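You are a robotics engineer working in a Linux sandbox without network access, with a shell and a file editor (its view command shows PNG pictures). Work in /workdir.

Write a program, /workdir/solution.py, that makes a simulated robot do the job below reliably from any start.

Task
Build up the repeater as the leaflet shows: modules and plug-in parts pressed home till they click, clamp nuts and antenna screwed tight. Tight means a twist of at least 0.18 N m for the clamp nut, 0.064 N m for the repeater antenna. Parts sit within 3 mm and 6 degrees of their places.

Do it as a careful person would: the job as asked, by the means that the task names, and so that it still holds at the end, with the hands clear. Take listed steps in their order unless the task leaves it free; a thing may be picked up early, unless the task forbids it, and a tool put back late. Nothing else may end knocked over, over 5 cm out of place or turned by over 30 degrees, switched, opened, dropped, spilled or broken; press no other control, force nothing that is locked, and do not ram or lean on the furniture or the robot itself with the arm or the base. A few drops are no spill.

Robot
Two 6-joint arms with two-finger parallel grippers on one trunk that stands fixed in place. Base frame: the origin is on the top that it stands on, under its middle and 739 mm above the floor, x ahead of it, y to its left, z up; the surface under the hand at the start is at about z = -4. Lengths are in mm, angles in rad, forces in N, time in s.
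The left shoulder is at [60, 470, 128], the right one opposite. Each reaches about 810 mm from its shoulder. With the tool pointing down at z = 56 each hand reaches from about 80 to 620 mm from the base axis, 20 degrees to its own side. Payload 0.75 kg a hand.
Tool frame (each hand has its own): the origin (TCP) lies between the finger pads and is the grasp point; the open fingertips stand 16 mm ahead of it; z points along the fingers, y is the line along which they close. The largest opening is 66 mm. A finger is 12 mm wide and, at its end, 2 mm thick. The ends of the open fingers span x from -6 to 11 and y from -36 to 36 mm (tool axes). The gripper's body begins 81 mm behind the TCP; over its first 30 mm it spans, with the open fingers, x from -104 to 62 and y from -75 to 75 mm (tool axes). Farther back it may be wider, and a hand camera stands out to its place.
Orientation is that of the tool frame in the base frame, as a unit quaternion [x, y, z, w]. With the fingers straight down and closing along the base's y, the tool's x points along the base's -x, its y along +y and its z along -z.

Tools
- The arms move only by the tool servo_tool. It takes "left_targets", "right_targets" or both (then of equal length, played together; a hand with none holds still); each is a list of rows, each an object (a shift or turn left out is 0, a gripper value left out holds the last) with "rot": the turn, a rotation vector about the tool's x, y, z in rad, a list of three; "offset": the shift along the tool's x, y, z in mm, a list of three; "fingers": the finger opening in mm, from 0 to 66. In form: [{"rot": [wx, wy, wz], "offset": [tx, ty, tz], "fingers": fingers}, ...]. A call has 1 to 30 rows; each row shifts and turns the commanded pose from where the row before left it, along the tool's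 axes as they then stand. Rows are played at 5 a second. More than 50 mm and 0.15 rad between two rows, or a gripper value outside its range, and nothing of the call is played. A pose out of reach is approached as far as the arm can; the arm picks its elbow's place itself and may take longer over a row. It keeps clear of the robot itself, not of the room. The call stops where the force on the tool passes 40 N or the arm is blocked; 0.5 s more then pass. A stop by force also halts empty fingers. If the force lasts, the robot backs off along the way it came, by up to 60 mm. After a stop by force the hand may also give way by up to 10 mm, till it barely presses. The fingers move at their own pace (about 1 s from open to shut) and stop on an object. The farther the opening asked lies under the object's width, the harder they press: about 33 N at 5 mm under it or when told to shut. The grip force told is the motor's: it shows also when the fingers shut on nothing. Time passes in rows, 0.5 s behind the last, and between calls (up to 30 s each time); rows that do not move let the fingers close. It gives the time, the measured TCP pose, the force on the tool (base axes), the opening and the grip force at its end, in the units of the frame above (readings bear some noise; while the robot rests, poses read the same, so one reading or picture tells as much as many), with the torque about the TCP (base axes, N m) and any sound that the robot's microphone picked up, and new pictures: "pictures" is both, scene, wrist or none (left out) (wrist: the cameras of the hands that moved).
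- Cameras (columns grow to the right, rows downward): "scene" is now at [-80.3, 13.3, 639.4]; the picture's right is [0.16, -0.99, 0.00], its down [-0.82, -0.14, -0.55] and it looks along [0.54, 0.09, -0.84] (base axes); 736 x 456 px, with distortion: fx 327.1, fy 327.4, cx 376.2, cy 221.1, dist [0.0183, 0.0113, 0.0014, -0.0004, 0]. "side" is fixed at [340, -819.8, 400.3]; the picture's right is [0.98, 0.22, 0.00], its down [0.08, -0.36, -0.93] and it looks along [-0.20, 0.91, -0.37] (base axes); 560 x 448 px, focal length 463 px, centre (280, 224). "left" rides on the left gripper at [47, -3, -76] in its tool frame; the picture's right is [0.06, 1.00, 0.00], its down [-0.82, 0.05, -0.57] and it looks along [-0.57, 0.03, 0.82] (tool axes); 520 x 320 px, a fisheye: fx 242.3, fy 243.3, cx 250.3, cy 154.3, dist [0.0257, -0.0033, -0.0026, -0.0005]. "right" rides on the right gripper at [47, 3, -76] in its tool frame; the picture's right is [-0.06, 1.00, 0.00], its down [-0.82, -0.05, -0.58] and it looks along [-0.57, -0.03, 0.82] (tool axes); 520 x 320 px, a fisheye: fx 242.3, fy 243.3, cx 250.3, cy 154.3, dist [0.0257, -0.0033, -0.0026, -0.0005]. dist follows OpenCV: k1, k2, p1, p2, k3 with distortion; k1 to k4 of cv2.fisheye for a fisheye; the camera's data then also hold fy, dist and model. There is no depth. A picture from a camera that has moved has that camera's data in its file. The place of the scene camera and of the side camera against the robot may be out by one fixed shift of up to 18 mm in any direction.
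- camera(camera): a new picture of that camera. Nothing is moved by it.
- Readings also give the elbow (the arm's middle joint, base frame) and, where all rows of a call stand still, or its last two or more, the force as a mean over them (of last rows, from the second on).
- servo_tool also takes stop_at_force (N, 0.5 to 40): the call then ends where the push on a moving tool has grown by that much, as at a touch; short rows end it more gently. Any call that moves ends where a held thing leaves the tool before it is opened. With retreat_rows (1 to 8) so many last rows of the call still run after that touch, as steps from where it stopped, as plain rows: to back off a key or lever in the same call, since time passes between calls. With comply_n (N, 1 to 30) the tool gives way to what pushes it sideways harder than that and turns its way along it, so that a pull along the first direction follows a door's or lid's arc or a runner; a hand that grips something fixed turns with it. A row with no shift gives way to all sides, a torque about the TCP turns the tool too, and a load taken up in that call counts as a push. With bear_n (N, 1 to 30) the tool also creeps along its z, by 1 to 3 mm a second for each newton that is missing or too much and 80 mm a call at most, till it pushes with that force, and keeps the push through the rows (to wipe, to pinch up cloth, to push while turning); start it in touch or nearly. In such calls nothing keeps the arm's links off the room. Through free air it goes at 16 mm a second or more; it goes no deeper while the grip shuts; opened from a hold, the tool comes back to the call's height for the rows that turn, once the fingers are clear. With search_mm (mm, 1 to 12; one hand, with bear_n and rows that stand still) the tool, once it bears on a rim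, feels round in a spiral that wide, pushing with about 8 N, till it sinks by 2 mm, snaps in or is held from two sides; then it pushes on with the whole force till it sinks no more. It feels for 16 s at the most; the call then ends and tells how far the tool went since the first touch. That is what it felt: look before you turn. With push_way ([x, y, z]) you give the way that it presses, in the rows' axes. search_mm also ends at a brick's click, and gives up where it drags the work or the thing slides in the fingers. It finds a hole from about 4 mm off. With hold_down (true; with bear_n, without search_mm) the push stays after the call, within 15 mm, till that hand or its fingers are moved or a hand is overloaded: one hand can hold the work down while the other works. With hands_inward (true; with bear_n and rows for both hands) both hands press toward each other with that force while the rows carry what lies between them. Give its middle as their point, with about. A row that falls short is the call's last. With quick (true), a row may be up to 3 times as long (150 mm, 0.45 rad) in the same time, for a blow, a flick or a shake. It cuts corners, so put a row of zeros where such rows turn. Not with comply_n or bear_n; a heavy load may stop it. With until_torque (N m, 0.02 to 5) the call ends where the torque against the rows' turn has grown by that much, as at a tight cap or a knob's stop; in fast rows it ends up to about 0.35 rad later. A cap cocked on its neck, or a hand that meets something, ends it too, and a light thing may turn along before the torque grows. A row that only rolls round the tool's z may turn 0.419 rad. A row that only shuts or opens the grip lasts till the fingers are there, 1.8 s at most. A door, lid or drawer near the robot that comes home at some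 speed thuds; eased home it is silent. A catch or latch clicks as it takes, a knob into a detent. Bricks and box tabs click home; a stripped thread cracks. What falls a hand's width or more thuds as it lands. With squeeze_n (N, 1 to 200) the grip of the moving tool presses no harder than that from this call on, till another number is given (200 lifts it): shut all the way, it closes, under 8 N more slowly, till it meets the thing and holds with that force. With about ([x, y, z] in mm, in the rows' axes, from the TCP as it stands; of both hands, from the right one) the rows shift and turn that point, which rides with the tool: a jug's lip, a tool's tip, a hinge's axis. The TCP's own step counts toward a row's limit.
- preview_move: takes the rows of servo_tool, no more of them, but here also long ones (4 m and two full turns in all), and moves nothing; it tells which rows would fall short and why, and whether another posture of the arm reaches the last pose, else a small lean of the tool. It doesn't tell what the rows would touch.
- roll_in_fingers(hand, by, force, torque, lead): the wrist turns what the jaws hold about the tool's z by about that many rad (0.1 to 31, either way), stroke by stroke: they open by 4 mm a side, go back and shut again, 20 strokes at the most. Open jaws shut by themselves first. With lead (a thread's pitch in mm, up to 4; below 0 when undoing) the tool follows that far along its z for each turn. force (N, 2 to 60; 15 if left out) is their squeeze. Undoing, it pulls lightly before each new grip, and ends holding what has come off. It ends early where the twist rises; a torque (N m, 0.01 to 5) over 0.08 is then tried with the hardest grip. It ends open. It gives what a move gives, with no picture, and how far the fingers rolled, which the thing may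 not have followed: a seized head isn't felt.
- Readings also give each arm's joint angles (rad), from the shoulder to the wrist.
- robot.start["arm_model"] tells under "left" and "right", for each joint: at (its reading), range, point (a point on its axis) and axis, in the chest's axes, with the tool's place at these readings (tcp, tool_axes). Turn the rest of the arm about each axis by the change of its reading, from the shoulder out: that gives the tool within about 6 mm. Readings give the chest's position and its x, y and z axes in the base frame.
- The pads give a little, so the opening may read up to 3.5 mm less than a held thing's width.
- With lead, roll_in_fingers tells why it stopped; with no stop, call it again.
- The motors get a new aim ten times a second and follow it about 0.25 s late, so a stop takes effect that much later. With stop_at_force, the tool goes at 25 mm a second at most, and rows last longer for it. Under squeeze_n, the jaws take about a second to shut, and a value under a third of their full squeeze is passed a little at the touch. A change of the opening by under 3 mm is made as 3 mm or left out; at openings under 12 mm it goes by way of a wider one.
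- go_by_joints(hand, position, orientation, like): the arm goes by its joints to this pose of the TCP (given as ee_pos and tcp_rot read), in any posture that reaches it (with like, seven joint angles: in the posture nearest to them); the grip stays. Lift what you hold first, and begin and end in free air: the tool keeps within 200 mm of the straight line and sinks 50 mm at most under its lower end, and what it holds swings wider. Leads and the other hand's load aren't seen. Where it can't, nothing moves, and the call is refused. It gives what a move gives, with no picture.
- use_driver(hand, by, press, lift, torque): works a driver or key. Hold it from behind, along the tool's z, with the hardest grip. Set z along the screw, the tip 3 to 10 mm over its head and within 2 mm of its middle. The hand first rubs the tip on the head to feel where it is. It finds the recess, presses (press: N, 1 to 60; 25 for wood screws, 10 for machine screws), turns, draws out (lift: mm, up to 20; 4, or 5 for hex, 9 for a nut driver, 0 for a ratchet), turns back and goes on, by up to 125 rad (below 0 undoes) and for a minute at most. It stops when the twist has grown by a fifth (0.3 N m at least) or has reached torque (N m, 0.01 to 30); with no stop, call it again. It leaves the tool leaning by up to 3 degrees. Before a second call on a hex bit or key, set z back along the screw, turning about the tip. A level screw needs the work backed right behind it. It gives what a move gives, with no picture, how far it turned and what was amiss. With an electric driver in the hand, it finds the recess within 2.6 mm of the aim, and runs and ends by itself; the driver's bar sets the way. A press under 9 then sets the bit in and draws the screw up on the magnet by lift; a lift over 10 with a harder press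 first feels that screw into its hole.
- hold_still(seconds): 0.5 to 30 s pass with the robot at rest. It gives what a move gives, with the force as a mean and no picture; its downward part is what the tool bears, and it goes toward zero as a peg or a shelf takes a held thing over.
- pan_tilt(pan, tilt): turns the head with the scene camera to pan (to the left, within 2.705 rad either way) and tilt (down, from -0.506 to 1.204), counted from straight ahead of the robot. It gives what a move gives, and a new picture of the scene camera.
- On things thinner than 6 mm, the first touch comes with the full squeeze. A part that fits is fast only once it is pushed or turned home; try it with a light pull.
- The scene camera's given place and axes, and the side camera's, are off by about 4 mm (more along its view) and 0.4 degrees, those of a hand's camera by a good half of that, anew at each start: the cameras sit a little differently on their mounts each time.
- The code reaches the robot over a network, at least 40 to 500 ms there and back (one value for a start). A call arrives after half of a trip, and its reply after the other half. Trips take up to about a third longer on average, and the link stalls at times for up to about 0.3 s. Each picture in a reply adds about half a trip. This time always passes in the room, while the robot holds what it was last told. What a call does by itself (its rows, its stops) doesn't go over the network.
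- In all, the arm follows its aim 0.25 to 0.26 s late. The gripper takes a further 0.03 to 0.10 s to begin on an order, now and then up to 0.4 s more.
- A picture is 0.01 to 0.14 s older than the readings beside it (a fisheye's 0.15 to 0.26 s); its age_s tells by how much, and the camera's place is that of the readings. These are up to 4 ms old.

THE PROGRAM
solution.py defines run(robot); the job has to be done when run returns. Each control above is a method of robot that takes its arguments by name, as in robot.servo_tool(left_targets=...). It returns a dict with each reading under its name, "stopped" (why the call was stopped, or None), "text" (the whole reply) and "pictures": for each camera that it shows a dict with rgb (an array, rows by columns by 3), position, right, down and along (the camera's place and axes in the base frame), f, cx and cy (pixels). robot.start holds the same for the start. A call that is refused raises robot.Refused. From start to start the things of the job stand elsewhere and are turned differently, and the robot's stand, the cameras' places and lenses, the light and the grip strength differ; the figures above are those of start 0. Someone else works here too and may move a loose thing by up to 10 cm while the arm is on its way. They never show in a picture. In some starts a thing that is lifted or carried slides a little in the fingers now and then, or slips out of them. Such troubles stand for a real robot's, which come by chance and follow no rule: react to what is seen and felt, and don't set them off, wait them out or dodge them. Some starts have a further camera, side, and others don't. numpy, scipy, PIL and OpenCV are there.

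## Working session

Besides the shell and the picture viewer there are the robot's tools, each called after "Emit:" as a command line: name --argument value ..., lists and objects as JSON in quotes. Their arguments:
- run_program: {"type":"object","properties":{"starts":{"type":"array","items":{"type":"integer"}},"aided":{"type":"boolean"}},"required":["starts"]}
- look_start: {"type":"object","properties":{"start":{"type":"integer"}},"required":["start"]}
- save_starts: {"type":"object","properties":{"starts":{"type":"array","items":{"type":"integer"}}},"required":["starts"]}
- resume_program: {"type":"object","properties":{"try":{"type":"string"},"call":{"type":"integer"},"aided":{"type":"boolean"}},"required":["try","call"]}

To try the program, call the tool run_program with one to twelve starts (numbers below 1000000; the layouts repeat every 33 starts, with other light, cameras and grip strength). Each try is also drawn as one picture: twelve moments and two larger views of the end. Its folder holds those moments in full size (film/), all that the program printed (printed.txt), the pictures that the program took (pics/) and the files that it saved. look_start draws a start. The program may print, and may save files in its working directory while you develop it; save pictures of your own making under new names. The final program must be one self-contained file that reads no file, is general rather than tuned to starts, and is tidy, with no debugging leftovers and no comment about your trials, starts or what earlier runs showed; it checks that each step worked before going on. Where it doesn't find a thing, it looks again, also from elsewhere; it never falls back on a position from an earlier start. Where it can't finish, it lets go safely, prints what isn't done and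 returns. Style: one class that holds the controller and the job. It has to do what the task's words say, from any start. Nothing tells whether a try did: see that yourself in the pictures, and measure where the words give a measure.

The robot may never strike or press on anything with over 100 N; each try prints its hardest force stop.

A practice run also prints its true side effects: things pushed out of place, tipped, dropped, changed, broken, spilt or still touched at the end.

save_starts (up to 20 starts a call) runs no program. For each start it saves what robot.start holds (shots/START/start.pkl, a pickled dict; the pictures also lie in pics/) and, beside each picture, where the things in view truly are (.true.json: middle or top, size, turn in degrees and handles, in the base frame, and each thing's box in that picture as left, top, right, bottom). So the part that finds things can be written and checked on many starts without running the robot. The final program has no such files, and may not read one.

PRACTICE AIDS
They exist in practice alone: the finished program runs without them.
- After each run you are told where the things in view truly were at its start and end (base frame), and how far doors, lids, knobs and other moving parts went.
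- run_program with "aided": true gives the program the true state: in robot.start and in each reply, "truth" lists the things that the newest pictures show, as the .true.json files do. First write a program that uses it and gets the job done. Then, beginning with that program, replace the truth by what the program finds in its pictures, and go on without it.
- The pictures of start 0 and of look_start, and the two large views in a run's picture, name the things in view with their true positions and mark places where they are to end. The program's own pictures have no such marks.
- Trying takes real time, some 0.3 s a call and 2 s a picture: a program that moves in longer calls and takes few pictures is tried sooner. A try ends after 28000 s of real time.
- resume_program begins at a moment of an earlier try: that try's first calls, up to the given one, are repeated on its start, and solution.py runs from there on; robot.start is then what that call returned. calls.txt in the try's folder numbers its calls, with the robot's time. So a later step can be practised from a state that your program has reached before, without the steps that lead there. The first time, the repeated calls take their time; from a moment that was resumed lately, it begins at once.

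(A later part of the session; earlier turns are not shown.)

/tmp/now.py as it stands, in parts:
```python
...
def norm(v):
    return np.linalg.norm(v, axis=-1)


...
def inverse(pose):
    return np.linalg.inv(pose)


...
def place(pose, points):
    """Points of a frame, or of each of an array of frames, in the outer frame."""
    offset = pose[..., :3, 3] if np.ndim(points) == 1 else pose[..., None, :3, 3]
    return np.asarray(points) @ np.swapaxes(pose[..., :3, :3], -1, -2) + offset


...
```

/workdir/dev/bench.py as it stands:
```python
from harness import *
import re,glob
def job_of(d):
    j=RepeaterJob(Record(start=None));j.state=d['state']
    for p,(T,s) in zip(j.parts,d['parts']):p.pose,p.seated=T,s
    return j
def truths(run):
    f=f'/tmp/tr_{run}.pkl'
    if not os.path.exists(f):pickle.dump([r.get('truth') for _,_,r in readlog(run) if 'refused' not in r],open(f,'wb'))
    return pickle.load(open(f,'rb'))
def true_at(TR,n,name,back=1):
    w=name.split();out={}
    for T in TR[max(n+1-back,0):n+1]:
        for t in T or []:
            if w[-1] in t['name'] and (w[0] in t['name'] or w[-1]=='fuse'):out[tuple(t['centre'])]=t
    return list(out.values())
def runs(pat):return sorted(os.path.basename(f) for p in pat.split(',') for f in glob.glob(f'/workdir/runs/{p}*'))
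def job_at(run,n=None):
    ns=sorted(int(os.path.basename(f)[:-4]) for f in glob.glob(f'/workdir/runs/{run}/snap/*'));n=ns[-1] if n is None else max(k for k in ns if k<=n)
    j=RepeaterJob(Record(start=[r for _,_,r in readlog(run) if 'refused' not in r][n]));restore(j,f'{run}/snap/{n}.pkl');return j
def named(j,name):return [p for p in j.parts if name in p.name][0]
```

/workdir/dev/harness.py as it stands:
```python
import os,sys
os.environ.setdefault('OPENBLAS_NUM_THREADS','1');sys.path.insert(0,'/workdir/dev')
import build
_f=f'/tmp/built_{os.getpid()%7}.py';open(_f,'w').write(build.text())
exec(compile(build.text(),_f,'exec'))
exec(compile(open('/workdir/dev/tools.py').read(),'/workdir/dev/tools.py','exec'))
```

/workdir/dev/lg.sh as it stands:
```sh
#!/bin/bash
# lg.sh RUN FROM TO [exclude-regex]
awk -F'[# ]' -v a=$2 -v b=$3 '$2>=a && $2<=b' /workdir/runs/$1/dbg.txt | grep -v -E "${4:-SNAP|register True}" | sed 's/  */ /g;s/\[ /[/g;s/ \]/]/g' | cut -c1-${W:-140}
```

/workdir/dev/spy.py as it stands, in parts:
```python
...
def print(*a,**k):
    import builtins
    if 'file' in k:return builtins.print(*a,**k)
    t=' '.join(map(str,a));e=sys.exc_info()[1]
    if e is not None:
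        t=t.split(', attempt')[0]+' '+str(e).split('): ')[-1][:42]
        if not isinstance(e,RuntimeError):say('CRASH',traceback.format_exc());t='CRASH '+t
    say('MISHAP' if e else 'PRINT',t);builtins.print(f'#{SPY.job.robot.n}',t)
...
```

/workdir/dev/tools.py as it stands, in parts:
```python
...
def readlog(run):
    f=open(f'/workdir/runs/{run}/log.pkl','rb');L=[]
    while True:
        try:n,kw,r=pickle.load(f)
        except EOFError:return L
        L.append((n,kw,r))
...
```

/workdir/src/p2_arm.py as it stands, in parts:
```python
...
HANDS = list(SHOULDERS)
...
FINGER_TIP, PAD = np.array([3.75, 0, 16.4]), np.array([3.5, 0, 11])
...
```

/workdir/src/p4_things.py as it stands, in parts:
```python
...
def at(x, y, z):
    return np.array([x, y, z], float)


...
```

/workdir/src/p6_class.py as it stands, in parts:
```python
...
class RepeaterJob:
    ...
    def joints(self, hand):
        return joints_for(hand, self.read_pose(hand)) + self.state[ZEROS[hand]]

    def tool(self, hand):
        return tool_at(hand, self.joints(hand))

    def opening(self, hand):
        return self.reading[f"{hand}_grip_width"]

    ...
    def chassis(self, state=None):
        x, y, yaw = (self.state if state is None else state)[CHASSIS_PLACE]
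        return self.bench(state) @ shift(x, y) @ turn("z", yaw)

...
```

Emit:
run_program --starts '[199,201,202,204,207,208,209,210,223]' --aided true

```text
start 199: the program ran to its end; ended at 2713 s after 1117 calls; force stops 0; side effects: none; picture: runs/022_start199/film.png
truly, at the start (base frame, mm): clamp bar middle [186.0, 216.0, 12.0], turned -72.0 degrees; power module middle [382.0, 532.0, 11.0], turned -4.0 degrees; receiver module middle [100.0, 240.0, 11.0], turned -174.0 degrees; control module middle [142.0, 660.0, 11.0], turned 168.0 degrees; transmitter module middle [209.0, 478.0, 11.0], turned -170.0 degrees; orange link plug middle [95.0, -58.0, 1.0], turned 165.0 degrees; white link plug middle [366.0, -245.0, 1.0], turned -155.0 degrees; black link plug middle [429.0, -244.0, 1.0], turned -148.0 degrees; purple channel crystal middle [199.0, 34.0, 0.0], turned 49.0 degrees; teal channel crystal middle [531.0, -47.0, 0.0], turned -37.0 degrees; pink channel crystal middle [449.0, 66.0, 0.0], turned 61.0 degrees; brown channel crystal middle [47.0, 93.0, 0.0], turned -49.0 degrees; blade fuse middle [478.0, -64.0, -1.0], turned 118.0 degrees; blade fuse middle [202.0, -55.0, -1.0], turned -26.0 degrees; plan key middle [284.0, -192.0, 26.0], turned -85.0 degrees; squelch knob middle [528.0, -105.0, 4.0], turned -96.0 degrees
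truly, at the end (base frame, mm): clamp bar middle [365.0, 207.0, 71.0], turned -85.0 degrees; power module middle [312.0, 280.0, 36.0], turned -85.0 degrees; receiver module middle [317.0, 229.0, 36.0], turned -85.0 degrees; control module middle [321.0, 177.0, 42.0], turned -85.0 degrees; transmitter module middle [326.0, 125.0, 37.0], turned -85.0 degrees; orange link plug middle [267.0, 250.0, 72.0], turned 95.0 degrees; white link plug middle [272.0, 198.0, 72.0], turned 95.0 degrees; black link plug middle [276.0, 147.0, 72.0], turned 95.0 degrees; purple channel crystal middle [301.0, 227.0, 75.0], turned 95.0 degrees; teal channel crystal middle [331.0, 230.0, 75.0], turned 95.0 degrees; pink channel crystal middle [310.0, 124.0, 75.0], turned 94.0 degrees; brown channel crystal middle [340.0, 126.0, 75.0], turned 94.0 degrees; blade fuse middle [296.0, 279.0, 73.0], turned -85.0 degrees; blade fuse middle [326.0, 282.0, 73.0], turned 95.0 degrees; plan key middle [306.0, 175.0, 80.0], turned -86.0 degrees; squelch knob middle [335.0, 178.0, 76.0], turned -160.0 degrees
#160 transmitter module out of reach
#177 transmitter module out of reach
#429 right clamp nut it is tight before it is down
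#462 right clamp nut it is tight before it is down
#870 squelch knob it does not go in
#1039 antenna it has slid too far in the fingers
#1117 The repeater is built up.

start 201: the program ran to its end; ended at 2261 s after 812 calls; force stops 0; side effects: none; picture: runs/022_start201/film.png
truly, at the start (base frame, mm): clamp bar middle [198.0, 48.0, 8.0], turned -99.0 degrees; power module middle [450.0, 425.0, 7.0], turned 76.0 degrees; receiver module middle [242.0, 276.0, 7.0], turned -147.0 degrees; control module middle [264.0, 432.0, 7.0], turned -109.0 degrees; transmitter module middle [425.0, 286.0, 7.0], turned -59.0 degrees; orange link plug middle [321.0, -224.0, 14.0], turned -87.0 degrees; white link plug middle [185.0, -259.0, -3.0], turned 29.0 degrees; black link plug middle [192.0, -139.0, -3.0], turned -176.0 degrees; purple channel crystal middle [631.0, -196.0, -3.0], turned -91.0 degrees; teal channel crystal middle [251.0, -247.0, -3.0], turned 151.0 degrees; pink channel crystal middle [283.0, -388.0, -3.0], turned 138.0 degrees; brown channel crystal middle [550.0, -189.0, -3.0], turned 159.0 degrees; blade fuse middle [252.0, -317.0, -4.0], turned 91.0 degrees; blade fuse middle [500.0, -52.0, -4.0], turned 175.0 degrees; plan key middle [328.0, -343.0, 22.0], turned -87.0 degrees; squelch knob middle [463.0, -384.0, 0.0], turned -60.0 degrees
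truly, at the end (base frame, mm): clamp bar middle [423.0, 52.0, 68.0], turned 93.0 degrees; power module middle [373.0, 128.0, 33.0], turned -87.0 degrees; receiver module middle [376.0, 76.0, 33.0], turned -87.0 degrees; control module middle [379.0, 24.0, 38.0], turned -87.0 degrees; transmitter module middle [381.0, -28.0, 33.0], turned -87.0 degrees; orange link plug middle [327.0, 99.0, 68.0], turned -87.0 degrees; white link plug middle [330.0, 47.0, 68.0], turned 93.0 degrees; black link plug middle [332.0, -5.0, 68.0], turned 92.0 degrees; purple channel crystal middle [360.0, 75.0, 71.0], turned 93.0 degrees; teal channel crystal middle [390.0, 76.0, 71.0], turned 93.0 degrees; pink channel crystal middle [365.0, -29.0, 71.0], turned 94.0 degrees; brown channel crystal middle [395.0, -27.0, 71.0], turned 93.0 degrees; blade fuse middle [358.0, 127.0, 69.0], turned 93.0 degrees; blade fuse middle [388.0, 128.0, 70.0], turned 93.0 degrees; plan key middle [362.0, 23.0, 76.0], turned -87.0 degrees; squelch knob middle [393.0, 25.0, 72.0], turned -100.0 degrees
#812 The repeater is built up.

start 202: the program ran to its end; ended at 2250 s after 826 calls; force stops 0; side effects: none; picture: runs/022_start202/film.png
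truly, at the start (base frame, mm): clamp bar middle [225.0, 92.0, 14.0], turned -92.0 degrees; power module middle [269.0, 552.0, 13.0], turned 141.0 degrees; receiver module middle [93.0, 270.0, 13.0], turned 145.0 degrees; control module middle [420.0, 265.0, 13.0], turned 95.0 degrees; transmitter module middle [437.0, 389.0, 13.0], turned -152.0 degrees; orange link plug middle [574.0, -272.0, 3.0], turned -179.0 degrees; white link plug middle [169.0, -47.0, 3.0], turned 93.0 degrees; black link plug middle [328.0, -90.0, 3.0], turned 163.0 degrees; purple channel crystal middle [489.0, -19.0, 2.0], turned 43.0 degrees; teal channel crystal middle [569.0, -191.0, 2.0], turned -88.0 degrees; pink channel crystal middle [194.0, -126.0, 2.0], turned 107.0 degrees; brown channel crystal middle [190.0, -276.0, 2.0], turned -47.0 degrees; blade fuse middle [141.0, 85.0, 1.0], turned -114.0 degrees; blade fuse middle [167.0, -188.0, 1.0], turned -31.0 degrees; plan key middle [331.0, -323.0, 28.0], turned -86.0 degrees; squelch knob middle [570.0, -339.0, 6.0], turned 73.0 degrees
truly, at the end (base frame, mm): clamp bar middle [418.0, 75.0, 74.0], turned 94.0 degrees; power module middle [367.0, 149.0, 39.0], turned -86.0 degrees; receiver module middle [371.0, 97.0, 39.0], turned -86.0 degrees; control module middle [374.0, 45.0, 44.0], turned -86.0 degrees; transmitter module middle [378.0, -7.0, 39.0], turned -86.0 degrees; orange link plug middle [321.0, 120.0, 74.0], turned 94.0 degrees; white link plug middle [325.0, 67.0, 74.0], turned 93.0 degrees; black link plug middle [328.0, 16.0, 74.0], turned 94.0 degrees; purple channel crystal middle [355.0, 96.0, 77.0], turned 94.0 degrees; teal channel crystal middle [385.0, 98.0, 77.0], turned 94.0 degrees; pink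 channel crystal middle [362.0, -8.0, 77.0], turned 95.0 degrees; brown channel crystal middle [392.0, -6.0, 77.0], turned 94.0 degrees; blade fuse middle [381.0, 150.0, 75.0], turned 94.0 degrees; blade fuse middle [351.0, 147.0, 75.0], turned 94.0 degrees; plan key middle [358.0, 43.0, 82.0], turned 93.0 degrees; squelch knob middle [388.0, 46.0, 78.0], turned 33.0 degrees
#310 right clamp nut the fingers did not close on it
#318 right clamp nut the fingers did not close on it
#326 right clamp nut the fingers did not close on it
#334 right clamp nut the fingers did not close on it
#342 right clamp nut the fingers did not close on it
#350 right clamp nut the fingers did not close on it
#358 right clamp nut the fingers did not close on it
#366 right clamp nut the fingers did not close on it
#746 antenna it does not go in
#826 Not done: right clamp nut.

start 204: the program ran to its end; ended at 1976 s after 779 calls; force stops 0; side effects: none; picture: runs/022_start204/film.png
truly, at the start (base frame, mm): clamp bar middle [180.0, 45.0, 10.0], turned -88.0 degrees; power module middle [181.0, 276.0, 9.0], turned -49.0 degrees; receiver module middle [394.0, 243.0, 23.0], turned -94.0 degrees; control module middle [248.0, 498.0, 9.0], turned 165.0 degrees; transmitter module middle [479.0, 353.0, 9.0], turned -58.0 degrees; orange link plug middle [95.0, -320.0, -1.0], turned -132.0 degrees; white link plug middle [506.0, -228.0, -1.0], turned 113.0 degrees; black link plug middle [343.0, -114.0, -1.0], turned 175.0 degrees; purple channel crystal middle [128.0, -149.0, -1.0], turned -174.0 degrees; teal channel crystal middle [150.0, -307.0, -1.0], turned -67.0 degrees; pink channel crystal middle [441.0, -53.0, -1.0], turned 86.0 degrees; brown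 channel crystal middle [52.0, -94.0, -1.0], turned 172.0 degrees; blade fuse middle [442.0, -270.0, -2.0], turned -73.0 degrees; blade fuse middle [91.0, -228.0, -2.0], turned -90.0 degrees; plan key middle [231.0, -341.0, 24.0], turned -93.0 degrees; squelch knob middle [224.0, -181.0, 20.0], turned 56.0 degrees
truly, at the end (base frame, mm): clamp bar middle [367.0, 43.0, 70.0], turned -93.0 degrees; power module middle [327.0, 123.0, 35.0], turned -93.0 degrees; receiver module middle [324.0, 71.0, 35.0], turned -93.0 degrees; control module middle [321.0, 19.0, 40.0], turned -93.0 degrees; transmitter module middle [318.0, -33.0, 35.0], turned -93.0 degrees; orange link plug middle [277.0, 99.0, 70.0], turned 88.0 degrees; white link plug middle [275.0, 47.0, 70.0], turned 87.0 degrees; black link plug middle [272.0, -4.0, 70.0], turned 87.0 degrees; purple channel crystal middle [308.0, 72.0, 73.0], turned 87.0 degrees; teal channel crystal middle [338.0, 70.0, 73.0], turned 88.0 degrees; pink channel crystal middle [302.0, -32.0, 73.0], turned 88.0 degrees; brown channel crystal middle [332.0, -34.0, 73.0], turned 87.0 degrees; blade fuse middle [341.0, 122.0, 71.0], turned 86.0 degrees; blade fuse middle [311.0, 123.0, 71.0], turned 86.0 degrees; plan key middle [305.0, 19.0, 79.0], turned 86.0 degrees; squelch knob middle [335.0, 18.0, 74.0], turned 99.0 degrees
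#116 control module the held thing left the tool; the commande
#779 The repeater is built up.

start 207: the program ran to its end; ended at 1811 s after 770 calls; force stops 0; side effects: none; picture: runs/022_start207/film.png
truly, at the start (base frame, mm): clamp bar middle [239.0, 106.0, 9.0], turned -94.0 degrees; power module middle [251.0, 333.0, 8.0], turned 61.0 degrees; receiver module middle [437.0, 247.0, 22.0], turned -98.0 degrees; control module middle [272.0, 496.0, 8.0], turned 28.0 degrees; transmitter module middle [474.0, 384.0, 8.0], turned 51.0 degrees; orange link plug middle [109.0, -328.0, -2.0], turned 127.0 degrees; white link plug middle [126.0, -117.0, -2.0], turned -65.0 degrees; black link plug middle [202.0, -104.0, -2.0], turned 68.0 degrees; purple channel crystal middle [213.0, -285.0, -2.0], turned 68.0 degrees; teal channel crystal middle [255.0, -409.0, -2.0], turned -47.0 degrees; pink channel crystal middle [539.0, -450.0, -2.0], turned -39.0 degrees; brown channel crystal middle [657.0, -238.0, -2.0], turned 51.0 degrees; blade fuse middle [573.0, -390.0, -3.0], turned -155.0 degrees; blade fuse middle [44.0, -97.0, -3.0], turned 174.0 degrees; plan key middle [281.0, -346.0, 23.0], turned -93.0 degrees; squelch knob middle [213.0, -236.0, 1.0], turned 55.0 degrees
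truly, at the end (base frame, mm): clamp bar middle [420.0, 27.0, 69.0], turned 87.0 degrees; power module middle [378.0, 108.0, 34.0], turned -93.0 degrees; receiver module middle [375.0, 56.0, 34.0], turned -93.0 degrees; control module middle [373.0, 4.0, 39.0], turned -93.0 degrees; transmitter module middle [370.0, -48.0, 34.0], turned -93.0 degrees; orange link plug middle [329.0, 84.0, 69.0], turned 88.0 degrees; white link plug middle [326.0, 32.0, 69.0], turned 88.0 degrees; black link plug middle [323.0, -19.0, 69.0], turned 87.0 degrees; purple channel crystal middle [359.0, 57.0, 72.0], turned 87.0 degrees; teal channel crystal middle [389.0, 55.0, 72.0], turned 87.0 degrees; pink channel crystal middle [354.0, -47.0, 72.0], turned 87.0 degrees; brown channel crystal middle [384.0, -49.0, 72.0], turned 87.0 degrees; blade fuse middle [392.0, 107.0, 70.0], turned 87.0 degrees; blade fuse middle [362.0, 109.0, 70.0], turned 86.0 degrees; plan key middle [356.0, 5.0, 77.0], turned -94.0 degrees; squelch knob middle [387.0, 3.0, 73.0], turned 140.0 degrees
#168 clamp bar the held thing left the tool; the commande
#320 right clamp nut the held thing left the tool; the commande
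#770 The repeater is built up.

start 208: the program ran to its end; ended at 1991 s after 814 calls; force stops 0; side effects: none; picture: runs/022_start208/film.png
truly, at the start (base frame, mm): clamp bar middle [208.0, 29.0, 11.0], turned -73.0 degrees; power module middle [210.0, 261.0, 10.0], turned 18.0 degrees; receiver module middle [514.0, 363.0, 10.0], turned 100.0 degrees; control module middle [423.0, 516.0, 10.0], turned 107.0 degrees; transmitter module middle [341.0, 400.0, 10.0], turned -106.0 degrees; orange link plug middle [484.0, -2.0, 0.0], turned -65.0 degrees; white link plug middle [157.0, -147.0, 0.0], turned -80.0 degrees; black link plug middle [346.0, -391.0, 0.0], turned 2.0 degrees; purple channel crystal middle [98.0, -282.0, 0.0], turned -142.0 degrees; teal channel crystal middle [253.0, -236.0, 0.0], turned 3.0 degrees; pink channel crystal middle [598.0, -266.0, 0.0], turned 75.0 degrees; brown channel crystal middle [442.0, -110.0, 0.0], turned 88.0 degrees; blade fuse middle [598.0, -196.0, -1.0], turned -159.0 degrees; blade fuse middle [406.0, -399.0, -1.0], turned -16.0 degrees; plan key middle [306.0, -339.0, 25.0], turned -90.0 degrees; squelch knob middle [549.0, -198.0, 3.0], turned 82.0 degrees
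truly, at the end (base frame, mm): clamp bar middle [421.0, 50.0, 71.0], turned 90.0 degrees; power module middle [376.0, 129.0, 36.0], turned -90.0 degrees; receiver module middle [376.0, 77.0, 36.0], turned -90.0 degrees; control module middle [375.0, 25.0, 41.0], turned -90.0 degrees; transmitter module middle [375.0, -27.0, 36.0], turned -90.0 degrees; orange link plug middle [328.0, 103.0, 71.0], turned 90.0 degrees; white link plug middle [327.0, 51.0, 72.0], turned 90.0 degrees; black link plug middle [327.0, -1.0, 72.0], turned 90.0 degrees; purple channel crystal middle [360.0, 77.0, 74.0], turned 90.0 degrees; teal channel crystal middle [390.0, 77.0, 74.0], turned 90.0 degrees; pink channel crystal middle [359.0, -27.0, 75.0], turned 90.0 degrees; brown channel crystal middle [389.0, -27.0, 75.0], turned 90.0 degrees; blade fuse middle [390.0, 129.0, 73.0], turned 90.0 degrees; blade fuse middle [360.0, 129.0, 72.0], turned 89.0 degrees; plan key middle [359.0, 24.0, 80.0], turned -90.0 degrees; squelch knob middle [389.0, 25.0, 75.0], turned 6.0 degrees
#200 left clamp nut the fingers are blocked
#814 The repeater is built up.

start 209: the program ran to its end; ended at 2008 s after 720 calls; force stops 0; side effects: none; picture: runs/022_start209/film.png
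truly, at the start (base frame, mm): clamp bar middle [224.0, 25.0, 9.0], turned -86.0 degrees; power module middle [459.0, 239.0, 8.0], turned 6.0 degrees; receiver module middle [310.0, 372.0, 8.0], turned -109.0 degrees; control module middle [485.0, 434.0, 8.0], turned 151.0 degrees; transmitter module middle [139.0, 306.0, 8.0], turned -14.0 degrees; orange link plug middle [102.0, -238.0, -2.0], turned -172.0 degrees; white link plug middle [478.0, -13.0, -2.0], turned 108.0 degrees; black link plug middle [258.0, -240.0, -2.0], turned 91.0 degrees; purple channel crystal middle [486.0, -72.0, -2.0], turned 75.0 degrees; teal channel crystal middle [201.0, -196.0, -2.0], turned 68.0 degrees; pink channel crystal middle [182.0, -269.0, -2.0], turned 172.0 degrees; brown channel crystal middle [214.0, -145.0, -2.0], turned 71.0 degrees; blade fuse middle [124.0, 49.0, -3.0], turned 108.0 degrees; blade fuse middle [135.0, -73.0, -3.0], turned -102.0 degrees; plan key middle [320.0, -358.0, 23.0], turned -86.0 degrees; squelch knob middle [232.0, -395.0, 1.0], turned -178.0 degrees
truly, at the end (base frame, mm): clamp bar middle [404.0, 39.0, 69.0], turned 94.0 degrees; power module middle [353.0, 114.0, 34.0], turned -85.0 degrees; receiver module middle [357.0, 62.0, 34.0], turned -85.0 degrees; control module middle [361.0, 10.0, 39.0], turned -86.0 degrees; transmitter module middle [365.0, -42.0, 34.0], turned -86.0 degrees; orange link plug middle [307.0, 84.0, 69.0], turned 95.0 degrees; white link plug middle [311.0, 32.0, 69.0], turned 94.0 degrees; black link plug middle [315.0, -19.0, 69.0], turned 95.0 degrees; purple channel crystal middle [341.0, 61.0, 72.0], turned 93.0 degrees; teal channel crystal middle [371.0, 63.0, 72.0], turned 95.0 degrees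; pink channel crystal middle [349.0, -43.0, 72.0], turned 94.0 degrees; brown channel crystal middle [379.0, -41.0, 72.0], turned 95.0 degrees; blade fuse middle [367.0, 115.0, 71.0], turned 94.0 degrees; blade fuse middle [337.0, 112.0, 70.0], turned 95.0 degrees; plan key middle [345.0, 9.0, 78.0], turned -86.0 degrees; squelch knob middle [375.0, 11.0, 73.0], turned -44.0 degrees
#720 The repeater is built up.

start 210: the program ran to its end; ended at 2574 s after 870 calls; force stops 0; side effects: none; picture: runs/022_start210/film.png
truly, at the start (base frame, mm): clamp bar middle [201.0, -26.0, 9.0], turned -87.0 degrees; power module middle [163.0, 266.0, 8.0], turned 26.0 degrees; receiver module middle [352.0, 234.0, 8.0], turned -80.0 degrees; control module middle [240.0, 422.0, 8.0], turned 7.0 degrees; transmitter module middle [407.0, 371.0, 8.0], turned -12.0 degrees; orange link plug middle [460.0, -72.0, -2.0], turned -129.0 degrees; white link plug middle [500.0, -185.0, -2.0], turned 132.0 degrees; black link plug middle [437.0, 2.0, -2.0], turned 107.0 degrees; purple channel crystal middle [566.0, -303.0, -2.0], turned -122.0 degrees; teal channel crystal middle [629.0, -211.0, -2.0], turned 133.0 degrees; pink channel crystal middle [655.0, -355.0, -2.0], turned -74.0 degrees; brown channel crystal middle [118.0, -14.0, -2.0], turned 57.0 degrees; blade fuse middle [217.0, -210.0, -3.0], turned -178.0 degrees; blade fuse middle [522.0, -397.0, -3.0], turned 174.0 degrees; plan key middle [307.0, -368.0, 23.0], turned -83.0 degrees; squelch knob middle [299.0, -417.0, 1.0], turned 37.0 degrees
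truly, at the end (base frame, mm): clamp bar middle [376.0, 34.0, 69.0], turned -83.0 degrees; power module middle [321.0, 105.0, 34.0], turned -83.0 degrees; receiver module middle [328.0, 54.0, 34.0], turned -83.0 degrees; control module middle [334.0, 2.0, 39.0], turned -83.0 degrees; transmitter module middle [340.0, -49.0, 34.0], turned -83.0 degrees; orange link plug middle [277.0, 74.0, 69.0], turned 97.0 degrees; white link plug middle [283.0, 22.0, 69.0], turned 98.0 degrees; black link plug middle [289.0, -29.0, 69.0], turned 97.0 degrees; purple channel crystal middle [312.0, 52.0, 72.0], turned 98.0 degrees; teal channel crystal middle [341.0, 55.0, 72.0], turned 97.0 degrees; pink channel crystal middle [324.0, -51.0, 72.0], turned 97.0 degrees; brown channel crystal middle [354.0, -48.0, 72.0], turned 97.0 degrees; blade fuse middle [335.0, 107.0, 70.0], turned 96.0 degrees; blade fuse middle [306.0, 104.0, 70.0], turned 97.0 degrees; plan key middle [318.0, 0.0, 77.0], turned -82.0 degrees; squelch knob middle [348.0, 4.0, 73.0], turned -39.0 degrees
#533 front fuse it does not click
#750 plan key it does not click
#870 The repeater is built up.

start 223: the program ran to its end; ended at 9059 s after 3029 calls; force stops 0; side effects: none; picture: runs/022_start223/film.png
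truly, at the start (base frame, mm): clamp bar middle [250.0, 100.0, 11.0], turned -93.0 degrees; power module middle [633.0, 358.0, 10.0], turned 79.0 degrees; receiver module middle [433.0, 283.0, 24.0], turned -81.0 degrees; control module middle [388.0, 418.0, 10.0], turned -167.0 degrees; transmitter module middle [268.0, 301.0, 10.0], turned 103.0 degrees; orange link plug middle [534.0, -235.0, 0.0], turned -162.0 degrees; white link plug middle [93.0, 14.0, 0.0], turned -40.0 degrees; black link plug middle [170.0, 99.0, 0.0], turned 138.0 degrees; purple channel crystal middle [346.0, -95.0, 8.0], turned -7.0 degrees; teal channel crystal middle [346.0, -82.0, -1.0], turned 175.0 degrees; pink channel crystal middle [550.0, -357.0, -1.0], turned -5.0 degrees; brown channel crystal middle [483.0, -51.0, -1.0], turned -9.0 degrees; blade fuse middle [160.0, -47.0, -2.0], turned 148.0 degrees; blade fuse middle [492.0, 22.0, -2.0], turned 17.0 degrees; plan key middle [268.0, -314.0, 25.0], turned -96.0 degrees; squelch knob middle [487.0, -315.0, 3.0], turned -141.0 degrees
truly, at the end (base frame, mm): clamp bar middle [450.0, 83.0, 70.0], turned 97.0 degrees; power module middle [395.0, 154.0, 35.0], turned -83.0 degrees; receiver module middle [401.0, 103.0, 35.0], turned -83.0 degrees; control module middle [408.0, 51.0, 40.0], turned -83.0 degrees; transmitter module middle [414.0, -1.0, 36.0], turned -83.0 degrees; orange link plug middle [351.0, 123.0, 71.0], turned 96.0 degrees; white link plug middle [357.0, 71.0, 71.0], turned 96.0 degrees; black link plug middle [363.0, 20.0, 71.0], turned 96.0 degrees; purple channel crystal middle [437.0, -63.0, 4.0], turned -1.0 degrees; teal channel crystal middle [385.0, 131.0, 50.0], turned 5.0 degrees; pink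 channel crystal middle [138.0, 69.0, -1.0], turned 60.0 degrees; brown channel crystal middle [50.0, -24.0, -1.0], turned -22.0 degrees; blade fuse middle [379.0, 152.0, 72.0], turned 97.0 degrees; blade fuse middle [409.0, 156.0, 72.0], turned 96.0 degrees; plan key middle [-58.0, -195.0, 25.0], turned -133.0 degrees; squelch knob middle [546.0, -354.0, 3.0], turned -37.0 degrees
#125 transmitter module the held thing left the tool; the commande
#218 left clamp nut the fingers did not close on it
#333 right clamp nut the held thing left the tool; the commande
#669 teal crystal it does not click
#690 teal crystal it is not seen
#706 teal crystal it is not seen
#723 teal crystal it is not seen
#740 teal crystal it is not seen
#756 teal crystal it is not seen
#772 teal crystal it is not seen
#790 teal crystal it is not seen
#815 purple crystal it is not seen
#832 purple crystal it is not seen
#849 purple crystal the fingers can't get at it
#852 purple crystal the fingers can't get at it
#893 purple crystal no free way for the arm
#925 purple crystal the fingers can't get at it
#955 purple crystal it is not seen
#1029 purple crystal no grasp leads to its place
#1120 brown crystal it does not go in
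#1193 brown crystal it does not stand in its seat
#1274 brown crystal it does not go in
#1275 brown crystal no free way for the arm
#1363 brown crystal it does not go in
#1455 brown crystal it does not go in
#1544 brown crystal it does not go in
#1636 brown crystal it does not go in
#1724 pink crystal it does not go in
#1815 pink crystal it does not go in
#1906 pink crystal it does not go in
#1997 pink crystal it does not go in
#2088 pink crystal it does not go in
#2180 pink crystal it does not go in
#2271 pink crystal it does not go in
#2366 pink crystal it does not go in
#2409 squelch knob it is not seen
#2434 squelch knob it is not seen
#2457 squelch knob it is not seen
#2476 squelch knob it is not seen
#2506 squelch knob it is not seen
#2534 squelch knob it is not seen
#2554 squelch knob it is not seen
#2591 squelch knob the fingers are blocked
#2622 plan key the fingers are blocked
#2634 plan key the fingers did not close on it
#2710 plan key it is not seen
#2738 plan key the fingers are blocked
#2739 plan key the held thing left the tool; the commande
#2753 plan key the fingers did not close on it
#2802 plan key it is not seen
#2821 plan key the fingers can't get at it
#2845 antenna the fingers can't get at it
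#2848 antenna the fingers can't get at it
#2881 antenna the arm was blocked (hand on something out
#2921 antenna it is not seen
#2945 antenna it is not seen
#2968 antenna it is not seen
#2998 antenna it is not seen
#3025 antenna it is not seen
#3029 Not done: teal crystal, purple crystal, brown crystal, pink crystal, squelch knob, plan key, antenna.
```

```bash
cd /workdir && W=170 dev/lg.sh 022_start202 284 327; echo; W=170 dev/lg.sh 022_start223 625 692 SNAP
```

```text
#284 833 stroke 0.6 0.00 False 0.55 [1. 0.5 -1.8] [3.4 -3.8 -0.2] 0.34 24.5 28.6
#285 836 check_seat 0.80/43 [1.4 -0.5 1.1 1.3 -2.8 -161.3]
#285 836 DONE left clamp nut
#285 836 BEGIN right clamp nut
#286 840 inspect right clamp nut left 0.96 False [107. -133. 7.] [0. -0. 1.] [0.96]
#287 845 inspect right clamp nut left 0.97 True [107. -133. 7.] [0. -0. 1.] [0.96, 0.95]
#287 845 PLAN right clamp nut right w25 c0.1 g0.0 7>7 seat
#292 863 pick 0.90/41 [-0.5 -0.3 -0.3 -0. -0. 0.1]
#295 869 fingers 0 -> 24.8 off [1.2 -0.7 0.2] moved [-0.3 0.1 0.] 28.9
#296 872 grip 0.84/56 [0.2 -0.7 -0.7 -0.1 -0. 0.]
#298 882 SLID 0.75/56 [0.3 -1.2 -1.1 0. -0. 0.]
#299 885 SLID 0.74/56 [-0. -0. -0.2 0.1 -0.1 0.]
#302 890 grip 0.78/56 [0.1 -0.6 -0.2 -0.4 0. 0.]
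#302 890 miss [-0.2 -1. 5.6 -0.3 0.1 0.1] [2.5 3.4 5.5] IN aim [0. 0.] lag [-0. -0.3 1.3]
#305 895 fingers 30 -> 29.8 off [0.1 0.2 0.2] moved [-0.6 -0.7 -0.2] 0.0
#306 898 check_seat 0.88/43 [-0.6 -0.4 7.8 -1.6 0.7 0.2]
#310 906 MISHAP right clamp nut the fingers did not close on it
#312 909 fingers 4 -> 3.8 off [-0.4 -0.2 0.3] moved [2.1 -1.5 -0.3] 0.0
#314 915 inspect right clamp nut right 0.91 False [116. 46. 96.] [-0. 0. 1.] [0.91]
#318 924 MISHAP right clamp nut the fingers did not close on it
#320 927 fingers 4 -> 4.0 off [0.4 -0.2 -0.] moved [0.3 -0.1 0.2] 0.0
#322 933 inspect right clamp nut right 0.92 False [116. 46. 96.] [-0. 0. 1.] [0.92]
#326 943 MISHAP right clamp nut the fingers did not close on it

#628 1530 register True [0.0, 0.95, 0.8, 0.87, 0.82, 0.82] [0.0, 46.0, 23.0, 39.0, 38.0, 45.0] [-0.1 -0.1 -0. 0. -0. -0.] [-0.1 0.4 0.1]
#628 1530 grip 0.67/39 [0. 0.1 3.4 -3.5 0.1 -0.]
#628 1530 miss [0.2 -2.1 8.4 -0.1 -0.1 -0.1] [-1.6 -2.6 13.5] out aim [-0.2 -1.5] lag [1.3 0.5 4.2]
#633 1537 register True [0.0, 0.94, 0.77, 0.75, 0.85, 0.79] [0.0, 47.0, 29.0, 28.0, 33.0, 44.0] [-0.1 -0. -0.2 -0. 0. 0.] [-0.1 0.4 0.1]
#633 1537 grip 0.66/39 [-0. 0. 4.3 -4.5 0.1 -0.1]
#633 1537 miss [0.5 0.8 9.3 -0.5 -0.1 -0.5] [-2.7 -2.2 15.3] out aim [-0.2 1.5] lag [1.6 0.1 4.2]
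#638 1544 register True [0.0, 0.94, 0.82, 0.74, 0.86, 0.81] [0.0, 46.0, 22.0, 27.0, 36.0, 45.0] [0.1 0.1 0.1 -0. 0. 0.] [-0.1 0.4 0.1]
#638 1544 grip 0.70/37 [-0.3 0.9 -1.9 0.3 0. -0.]
#638 1544 miss [-0.2 1. 2.9 5.3 -0.2 -0.1] [-1.1 -1.1 14.] IN aim [-0.8 -0.8] lag [2.1 -0.2 5.1]
#639 1546 push left 13 [0. 0. 2.9] [-0.3 2.6 6.2]
#640 1547 push left 18 [0.1 0. 2.9] [-0.7 4.6 9.1]
#641 1548 push left 23 [0. -0. 2.8] [-2.4 4.4 14.5]
#642 1550 register True [0.0, 0.93, 0.79, 0.83, 0.86, 0.79] [0.0, 46.0, 22.0, 42.0, 35.0, 45.0] [0.1 0. 0.1 0. -0. -0.] [-0.1 0.4 0.1]
#642 1550 grip 0.69/39 [-0.1 0. 3.9 -4.1 0.2 -0.1]
#642 1550 miss [-0.2 -0.8 8.8 0.8 -0.1 -0.1] [-1.1 3.1 5.9] out aim [-0.8 -0.8] lag [0.1 0.1 0.]
#647 1557 register True [0.0, 0.93, 0.84, 0.72, 0.87, 0.81] [0.0, 46.0, 28.0, 33.0, 31.0, 43.0] [-0.1 0.1 -0. 0. -0. -0.] [-0.1 0.4 0.1]
#647 1557 grip 0.67/39 [-0.1 0.1 3.6 -3.8 0.1 0.]
#647 1557 miss [-0.1 1.4 8.6 0.6 -0.2 0.1] [-2.6 -1.2 13.3] out aim [-0.8 2.] lag [2.3 -0.8 4.9]
#652 1564 register True [0.0, 0.94, 0.86, 0.8, 0.84, 0.82] [0.0, 47.0, 28.0, 36.0, 29.0, 43.0] [0.1 0. -0. 0. -0. -0.] [-0.2 0.4 0.1]
#652 1564 grip 0.79/15 [-0.1 -2.5 -2.3 0.4 -0. -0.1]
#652 1564 miss [-0.1 1.5 2.1 4.5 -0.3 -0.2] [-1.5 -0.1 11.9] IN aim [-0.5 3.] lag [2.4 -0.3 4.6]
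#653 1566 push left 13 [0. -0.1 2.] [-5.6 9.3 14.5]
#654 1567 push left 18 [0. -0.2 1.9] [-5.7 6.7 20.5]
#655 1568 push left 23 [-0.1 -0.1 1.7] [-9.7 15.5 27.1]
#656 1569 register True [0.0, 0.94, 0.84, 0.81, 0.86, 0.79] [0.0, 45.0, 28.0, 42.0, 30.0, 43.0] [0.1 0.1 -0.1 0. -0. 0.] [-0.3 0.4 0.1]
#656 1569 SLID 0.76/26 [-0.2 -3.2 -1.3 -1. 0.1 -0.1]
#656 1569 miss [-0.1 0.6 2.7 3.1 0.4 0.1] [0.5 2.4 3.1] IN aim [-0.5 3.] lag [0.1 0. 0.1]
#658 1572 fingers 24 -> 23.8 off [-0.5 0.1 0.3] moved [-0.3 -0.9 -0.] 0.0
#659 1575 register True [0.35, 0.97, 0.9, 0.87, 0.9, 0.85] [1.0, 57.0, 14.0, 41.0, 31.0, 45.0] [0.1 0. -0.2 -0. 0. 0.] [-0.3 0.3 0.1]
#659 1575 check_seat 0.70/33 [-0.4 -0.3 4.5 3.8 2. -0.]
#662 1584 press left 6 [-2.1 -0.2 9.5] [-4.5 5.3 -0.3]
#663 1586 press left 11 [-2.1 -0. 9.1] [-8.2 9.5 3.]
#664 1587 press left 16 [-1.9 -0.1 9.1] [-1.4 1. 14.1]
#665 1588 press left 21 [-2.1 -0. 9.1] [-5.1 5. 15.8]
#666 1590 press left 26 [-2.1 0. 9.1] [-3. 3.9 21.2]
#667 1591 press left 31 [-2. 0.1 9.1] [-4.7 6.7 23.]
#668 1592 press left 36 [-2. 0.1 9.] [4.1 -5.1 32.5]
#669 1594 MISHAP teal crystal it does not click
#671 1597 register True [0.89, 0.88, 0.87, 0.91, 0.88, 0.7] [8.0, 24.0, 41.0, 63.0, 38.0, 41.0] [-0. 0.1 0. -0. 0. 0.] [-0.3 0.3 0.1]
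#671 1597 inspect teal crystal left 0.10 True [-26. 18. 77.] [0. -1. -0.] [0.34]
#672 1601 register True [0.76, 0.96, 0.76, 0.84, 0.79, 0.63] [32.0, 38.0, 27.0, 61.0, 49.0, 50.0] [0.3 0.2 -0.1 0.1 -0. 0.] [-0.1 0.2 0.1]
#673 1604 register True [0.95, 0.97, 0.71, 0.79, 0.8, 0.64] [44.0, 60.0, 43.0, 50.0, 66.0, 81.0] [-0.3 -0. 0.1 0. 0. -0.1] [-0. 0. 0.1]
#673 1604 SEARCH teal crystal [-26. 17. 88.] .09 .66* .12 .66
#674 1609 register True [0.0, 0.83, 0.76, 0.82, 0.68, 0.55] [0.0, 5.0, 43.0, 75.0, 67.0, 24.0] [-0.4 -0.1 0.2 -0. -0. -0.1] [-0. 0.2 0.1]
#674 1609 inspect teal crystal left 0.12 True [-21. 26. 78.] [-0. -1. -0.] [0.42]
#674 1609 SEARCH teal crystal None 
#674 1609 CALL survey
#677 1619 register True [0.77, 0.98, 0.76, 0.7, 0.73, 0.78] [58.0, 109.0, 29.0, 38.0, 36.0, 38.0] [1.9 -3.6 5.1 -0.2 -0.3 -0.1] [-0.1 0.2 0.1]
#678 1625 register True [0.0, 0.98, 0.0, 0.0, 0.0, 0.69] [0.0, 119.0, 0.0, 0.0, 0.0, 8.0] [0.2 0.1 -0.1 -0. -0. -0.] [-0.2 0.3 0.1]
#679 1630 register True [0.88, 0.98, 0.0, 0.68, 0.9, 0.81] [7.0, 118.0, 0.0, 2.0, 31.0, 75.0] [-0.2 -0.1 0.2 -0. 0. 0.] [-0.2 0.3 0.1]
#680 1632 register True [0.81, 0.98, 0.0, 0.54, 0.64, 0.85] [7.0, 63.0, 0.0, 14.0, 36.0, 43.0] [0.2 -0.3 0.5 0. -0.1 -0.] [-0.2 0.3 0.1]
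#682 1641 register True [0.85, 0.98, 0.0, 0.0, 0.0, 0.83] [7.0, 125.0, 0.0, 0.0, 0.0, 8.0] [-0. 0.3 0.2 0.1 0. 0.] [-0.2 0.3 0.2]
#685 1655 register True [0.72, 0.83, 0.79, 0.71, 0.77, 0.81] [89.0, 5.0, 46.0, 63.0, 71.0, 67.0] [0.4 0. -0.1 -0. -0. 0.] [-0.2 -0. 0.2]
#687 1663 register True [0.72, 0.98, 0.95, 0.77, 0.92, 0.97] [19.0, 44.0, 20.0, 54.0, 35.0, 45.0] [0. 0.3 0. 0. 0. 0.] [-0.1 0.2 0.2]
#688 1669 register True [0.91, 0.92, 0.72, 0.67, 0.79, 0.72] [31.0, 25.0, 30.0, 73.0, 51.0, 53.0] [0.1 -0.2 -0.1 -0. -0. -0.] [-0.1 -0. 0.2]
#689 1674 register True-few [0.0, 0.0, 0.41, 0.45, 0.44, 0.0] [0.0, 0.0, 7.0, 12.0, 9.0, 0.0] [0. 0. 0. 0. 0. 0.] [-0.1 -0. 0.2]
#690 1677 register True-few [0.16, 0.0, 0.84, 0.0, 0.0, 0.0] [0.0, 0.0, 17.0, 0.0, 0.0, 0.0] [0. 0. 0. 0. 0. 0.] [-0.1 -0. 0.2]
#690 1677 found teal crystal None 
#690 1677 SEARCH teal crystal None 
#690 1677 MISHAP teal crystal it is not seen
#691 1689 CALL survey
```

```bash
cd /workdir/dev && cat > t36.py <<'EOF'
from bench import *
run='022_start202';L=[e for e in readlog(run) if 'refused' not in e[2]]
j=job_at(run,366);p=named(j,'right clamp');seat=j.chassis()@p.seat
for n in range(304,314):
    name,kw,r=L[n];j.reading=r
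    for h in HANDS:
        T=inverse(seat)@j.tool(h)
        if norm(T[:3,3])<150:print(n,name,h,len(kw.get(h+'_targets',[])),place(T,FINGER_TIP),T[:3,2],j.joints(h),j.opening(h),r[h+'_contact_force'])
EOF
python t36.py; cat cr.py; ls ../runs/022_start223/ov | awk '$1>"0590" && $1<"0676"' | tr '\n' ' '; W=150 ./lg.sh 022_start223 585 624
```

```text
304 servo_tool right 2 [-1.64  2.39 12.97] [-0.04  0.13 -0.99] [ 0.9   0.75  0.83 -0.07  1.44 -2.6 ] 24.8 [-5.4, -5.5, -5.6]
305 servo_tool right 2 [-0.95  1.69 12.79] [-0.04  0.13 -0.99] [ 0.89  0.74  0.83 -0.07  1.45 -2.6 ] 29.8 [-2.1, -2.3, -2.0]
306 servo_tool right 11 [ 0.91 -3.23 56.7 ] [-0.03  0.13 -0.99] [ 0.9   0.74  0.7  -0.07  1.59 -2.61] 29.8 [-6.3, -8.2, -3.8]
307 servo_tool right 6 [-1.95  7.41 57.35] [-0.07  0.07 -1.  ] [ 0.86  0.84  0.5  -0.    1.7  -2.66] 36.8 [-1.6, -1.9, 1.2]
308 servo_tool right 8 [-2.81  5.18 19.78] [-0.02  0.02 -1.  ] [ 0.87  0.91  0.5   0.    1.7  -2.66] 36.7 [-12.5, -14.4, 3.3]
309 servo_tool right 2 [-3.03  4.86 19.75] [-0.02  0.02 -1.  ] [ 0.87  0.91  0.5   0.    1.71 -2.65] 36.8 [-9.1, -11.1, -1.0]
310 servo_tool right 2 [-1.89  8.46 19.95] [-0.03  0.03 -1.  ] [ 0.86  0.9   0.51 -0.01  1.69 -2.65] 0.0 [12.1, 12.3, 11.3]
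311 servo_tool right 2 [-1.66  8.04 20.2 ] [-0.02  0.03 -1.  ] [ 0.87  0.9   0.51 -0.01  1.69 -2.65] 0.0 [7.2, 7.8, 3.0]
312 servo_tool right 2 [-0.08 10.06 19.94] [-0.03  0.04 -1.  ] [ 0.86  0.89  0.54 -0.01  1.67 -2.65] 3.8 [8.4, 8.9, 3.8]
313 servo_tool right 8 [ 2.83  9.56 72.8 ] [-0.08  0.1  -0.99] [ 0.86  0.8   0.53 -0.01  1.69 -2.65] 4.0 [15.0, 16.6, 4.2]
# cr.py cols size mm RUN:regex:from:to[:tags] : crops round the fitted part in logged views ("+" after mm draws the fit)
from bench import *
ims=[];size=int(sys.argv[2]);dr=sys.argv[3].endswith('+');mm=float(sys.argv[3].rstrip('+'))
for a in sys.argv[4:]:
    run,pat,lo,hi,*tags=a.split(':');run=runs('*'+run)[-1] if '_' not in run else run
    for tag,n,d in readspy(run):
        if tag!='search' and int(lo)<=n<=int(hi) and re.search(pat,d['name']) and (not tags or tag in tags[0]):
            j=job_of(d);p=named(j,d['name']);v=fat(d['view']);c=place(d['out'],p.middle);h=mm/2*242/norm(v.pose[:3,3]-c);sc=size/2/h
            px=pixels_of(v,c[None])[0];M=np.array([[sc,0,size/2-sc*px[0]],[0,sc,size/2-sc*px[1]]])
            im=cv2.warpAffine(v.rgb,M,(size,size),flags=cv2.INTER_CUBIC);im=(255*(np.clip(im[...,::-1],0,255)/255)**.65).astype(np.uint8).copy()
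            if dr:
                l=outline(sight_of(v,p.model,d['out'],hiders=() if tag=='grip' else j.hiders(p)))
                if len(l.pixels):
                    g,cl=find_edges(v,l,np.full(len(l.pixels),2.5))
                    for q,gg,cc in zip(l.pixels@M[:,:2].T+M[:,2],g,cl):cv2.circle(im,(int(q[0]*4),int(q[1]*4)),4,(0,255,0) if cc>.5 and abs(gg)<1.2 else (0,255,255) if cc>.5 else (0,0,255),-1,cv2.LINE_AA,2)
            t=f'{run[9:]}#{n} {tag}';cv2.putText(im,t,(2,10),0,.38,(0,0,0),2);cv2.putText(im,t,(2,10),0,.38,(0,255,255),1);ims.append(im)
mont(ims,int(sys.argv[1]),1,'/workdir/v/a.png');print(len(ims))
0590_pick.jpg 0594_grip.jpg 0595_grip.jpg 0604_pick.jpg 0608_grip.jpg 0609_grip.jpg 0610_grip.jpg 0613_grip.jpg 0618_grip.jpg 0623_grip.jpg 0628_grip.jpg 0633_grip.jpg 0638_grip.jpg 0642_grip.jpg 0647_grip.jpg 0652_grip.jpg 0656_grip.jpg 0659_check_seat.jpg 0671_rec.jpg 0674_rec.jpg #585 1428 inspect teal crystal right 0.45 True [138. -16. 6.] [0. -1. 0.] [0.46, 0.55]
#587 1439 SEARCH teal crystal [138. -15. 5.] .48* .52 .49 .48
#588 1444 inspect teal crystal right 0.58 True [137. -17. 6.] [0. -1. -0.] [0.76]
#589 1448 inspect teal crystal right 0.61 True [138. -16. 6.] [0. -1. -0.] [0.77, 0.8]
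#589 1448 PLAN teal crystal right w20 c7.0 g0.6 -23>-23 [140. -220. 6.]
#590 1452 pick 0.43/9 [0.5 0.1 2.5 -0. 2.9 -0.]
#593 1457 fingers 0 -> 18.8 off [1.4 1.2 -0.2] moved [0.2 0.2 -0.] 33.0
#594 1459 SLID 0.52/53 [0.2 -1.8 9. -0. 0.3 -0.1]
#595 1465 SLID 0.35/51 [-0.8 5. -8.8 0.1 -0.6 -0.]
#599 1470 fingers 32 -> 31.7 off [-0.1 -0.7 0.7] moved [0. 0. 0.] 0.1
#600 1472 PLAN teal crystal left w20 c1.7 g0.6 -45>45 seat
#604 1489 pick 0.48/38 [0.2 -0.4 3.7 -0.5 2.3 0.1]
#607 1494 fingers 0 -> 18.8 off [0.7 0.2 0.3] moved [-0.1 0.2 -0.9] 32.7
#608 1496 SLID 0.54/37 [-0.1 0.6 -2.6 2.5 -0. 0.1]
#609 1501 grip 0.66/37 [0.3 -0.1 0.4 0.3 -0. 0.1]
#610 1503 SLID 0.64/37 [0.3 -0.1 0.5 0.2 0. 0.]
#613 1508 grip 0.69/39 [-0. 0.2 4.1 -4.4 0.1 -0.1]
#613 1508 host 0.70/28 [-0. -0.4 -0.2 0.1 0. 0.]
#613 1508 miss [-0.4 0.4 9.5 -4. 0.2 -0.3] [-2.6 2.8 12.7] out aim [0. 0.] lag [-0.6 0.7 3.6]
#618 1516 grip 0.70/39 [-0. 0.1 3.8 -4. 0.1 0.]
#618 1516 miss [1.3 -0.7 8.9 1.1 -0.1 -0.2] [-3.7 0.8 15.2] out aim [0. -1.2] lag [1. 0.7 5.2]
#623 1523 grip 0.65/39 [0.1 0.2 2.8 -3.1 -0. 0.1]
#623 1523 miss [1.1 2.4 8.2 1.6 -0.2 -0.1] [-1.8 -1.9 13.8] out aim [0.2 1.5] lag [1.2 0.8 4.7]
```

```bash
cd /workdir/dev && cat >> t36.py <<'EOF'
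for n in (306,307,308,309,315,316,317):
    name,kw,r=L[n];j.reading=r;T=j.tool('right')
    print(n,np.sum([x.get('offset',[0,0,0]) for x in kw['right_targets']],0),'nut in tool',place(inverse(T)@seat,at(0,0,20)),r['right_joint angles'])
EOF
python t36.py | tail -7; python cr.py 6 150 60+ 022_start223:teal:580:613 022_start223:teal:671:675
```

```text
306 [ -1.91   0.72 -43.08] nut in tool [ 2.26 -0.17 53.23] [0.883, 0.74, 0.0, 0.703, -0.093, 1.656, -2.541]
307 [11.39  1.1   3.42] nut in tool [-7.22  1.37 52.89] [0.848, 0.841, 0.0, 0.511, -0.026, 1.759, -2.588]
308 [-0.07 -1.61 46.47] nut in tool [-2.01  1.21 16.  ] [0.85, 0.906, 0.0, 0.508, -0.021, 1.763, -2.588]
309 [-0.91 -0.38 -7.03] nut in tool [-1.76  1.52 15.99] [0.85, 0.909, 0.0, 0.503, -0.021, 1.766, -2.585]
315 [14.51  5.44  7.66] nut in tool [-5.87  1.41 52.74] [0.848, 0.82, 0.0, 0.548, -0.024, 1.738, -2.58]
316 [ 0.35 -1.61 46.41] nut in tool [-1.39  3.64 15.79] [0.853, 0.911, 0.0, 0.501, -0.019, 1.766, -2.587]
317 [-0.91 -0.37 -7.03] nut in tool [-2.    2.96 15.39] [0.852, 0.913, 0.0, 0.496, -0.019, 1.768, -2.59]
14
```

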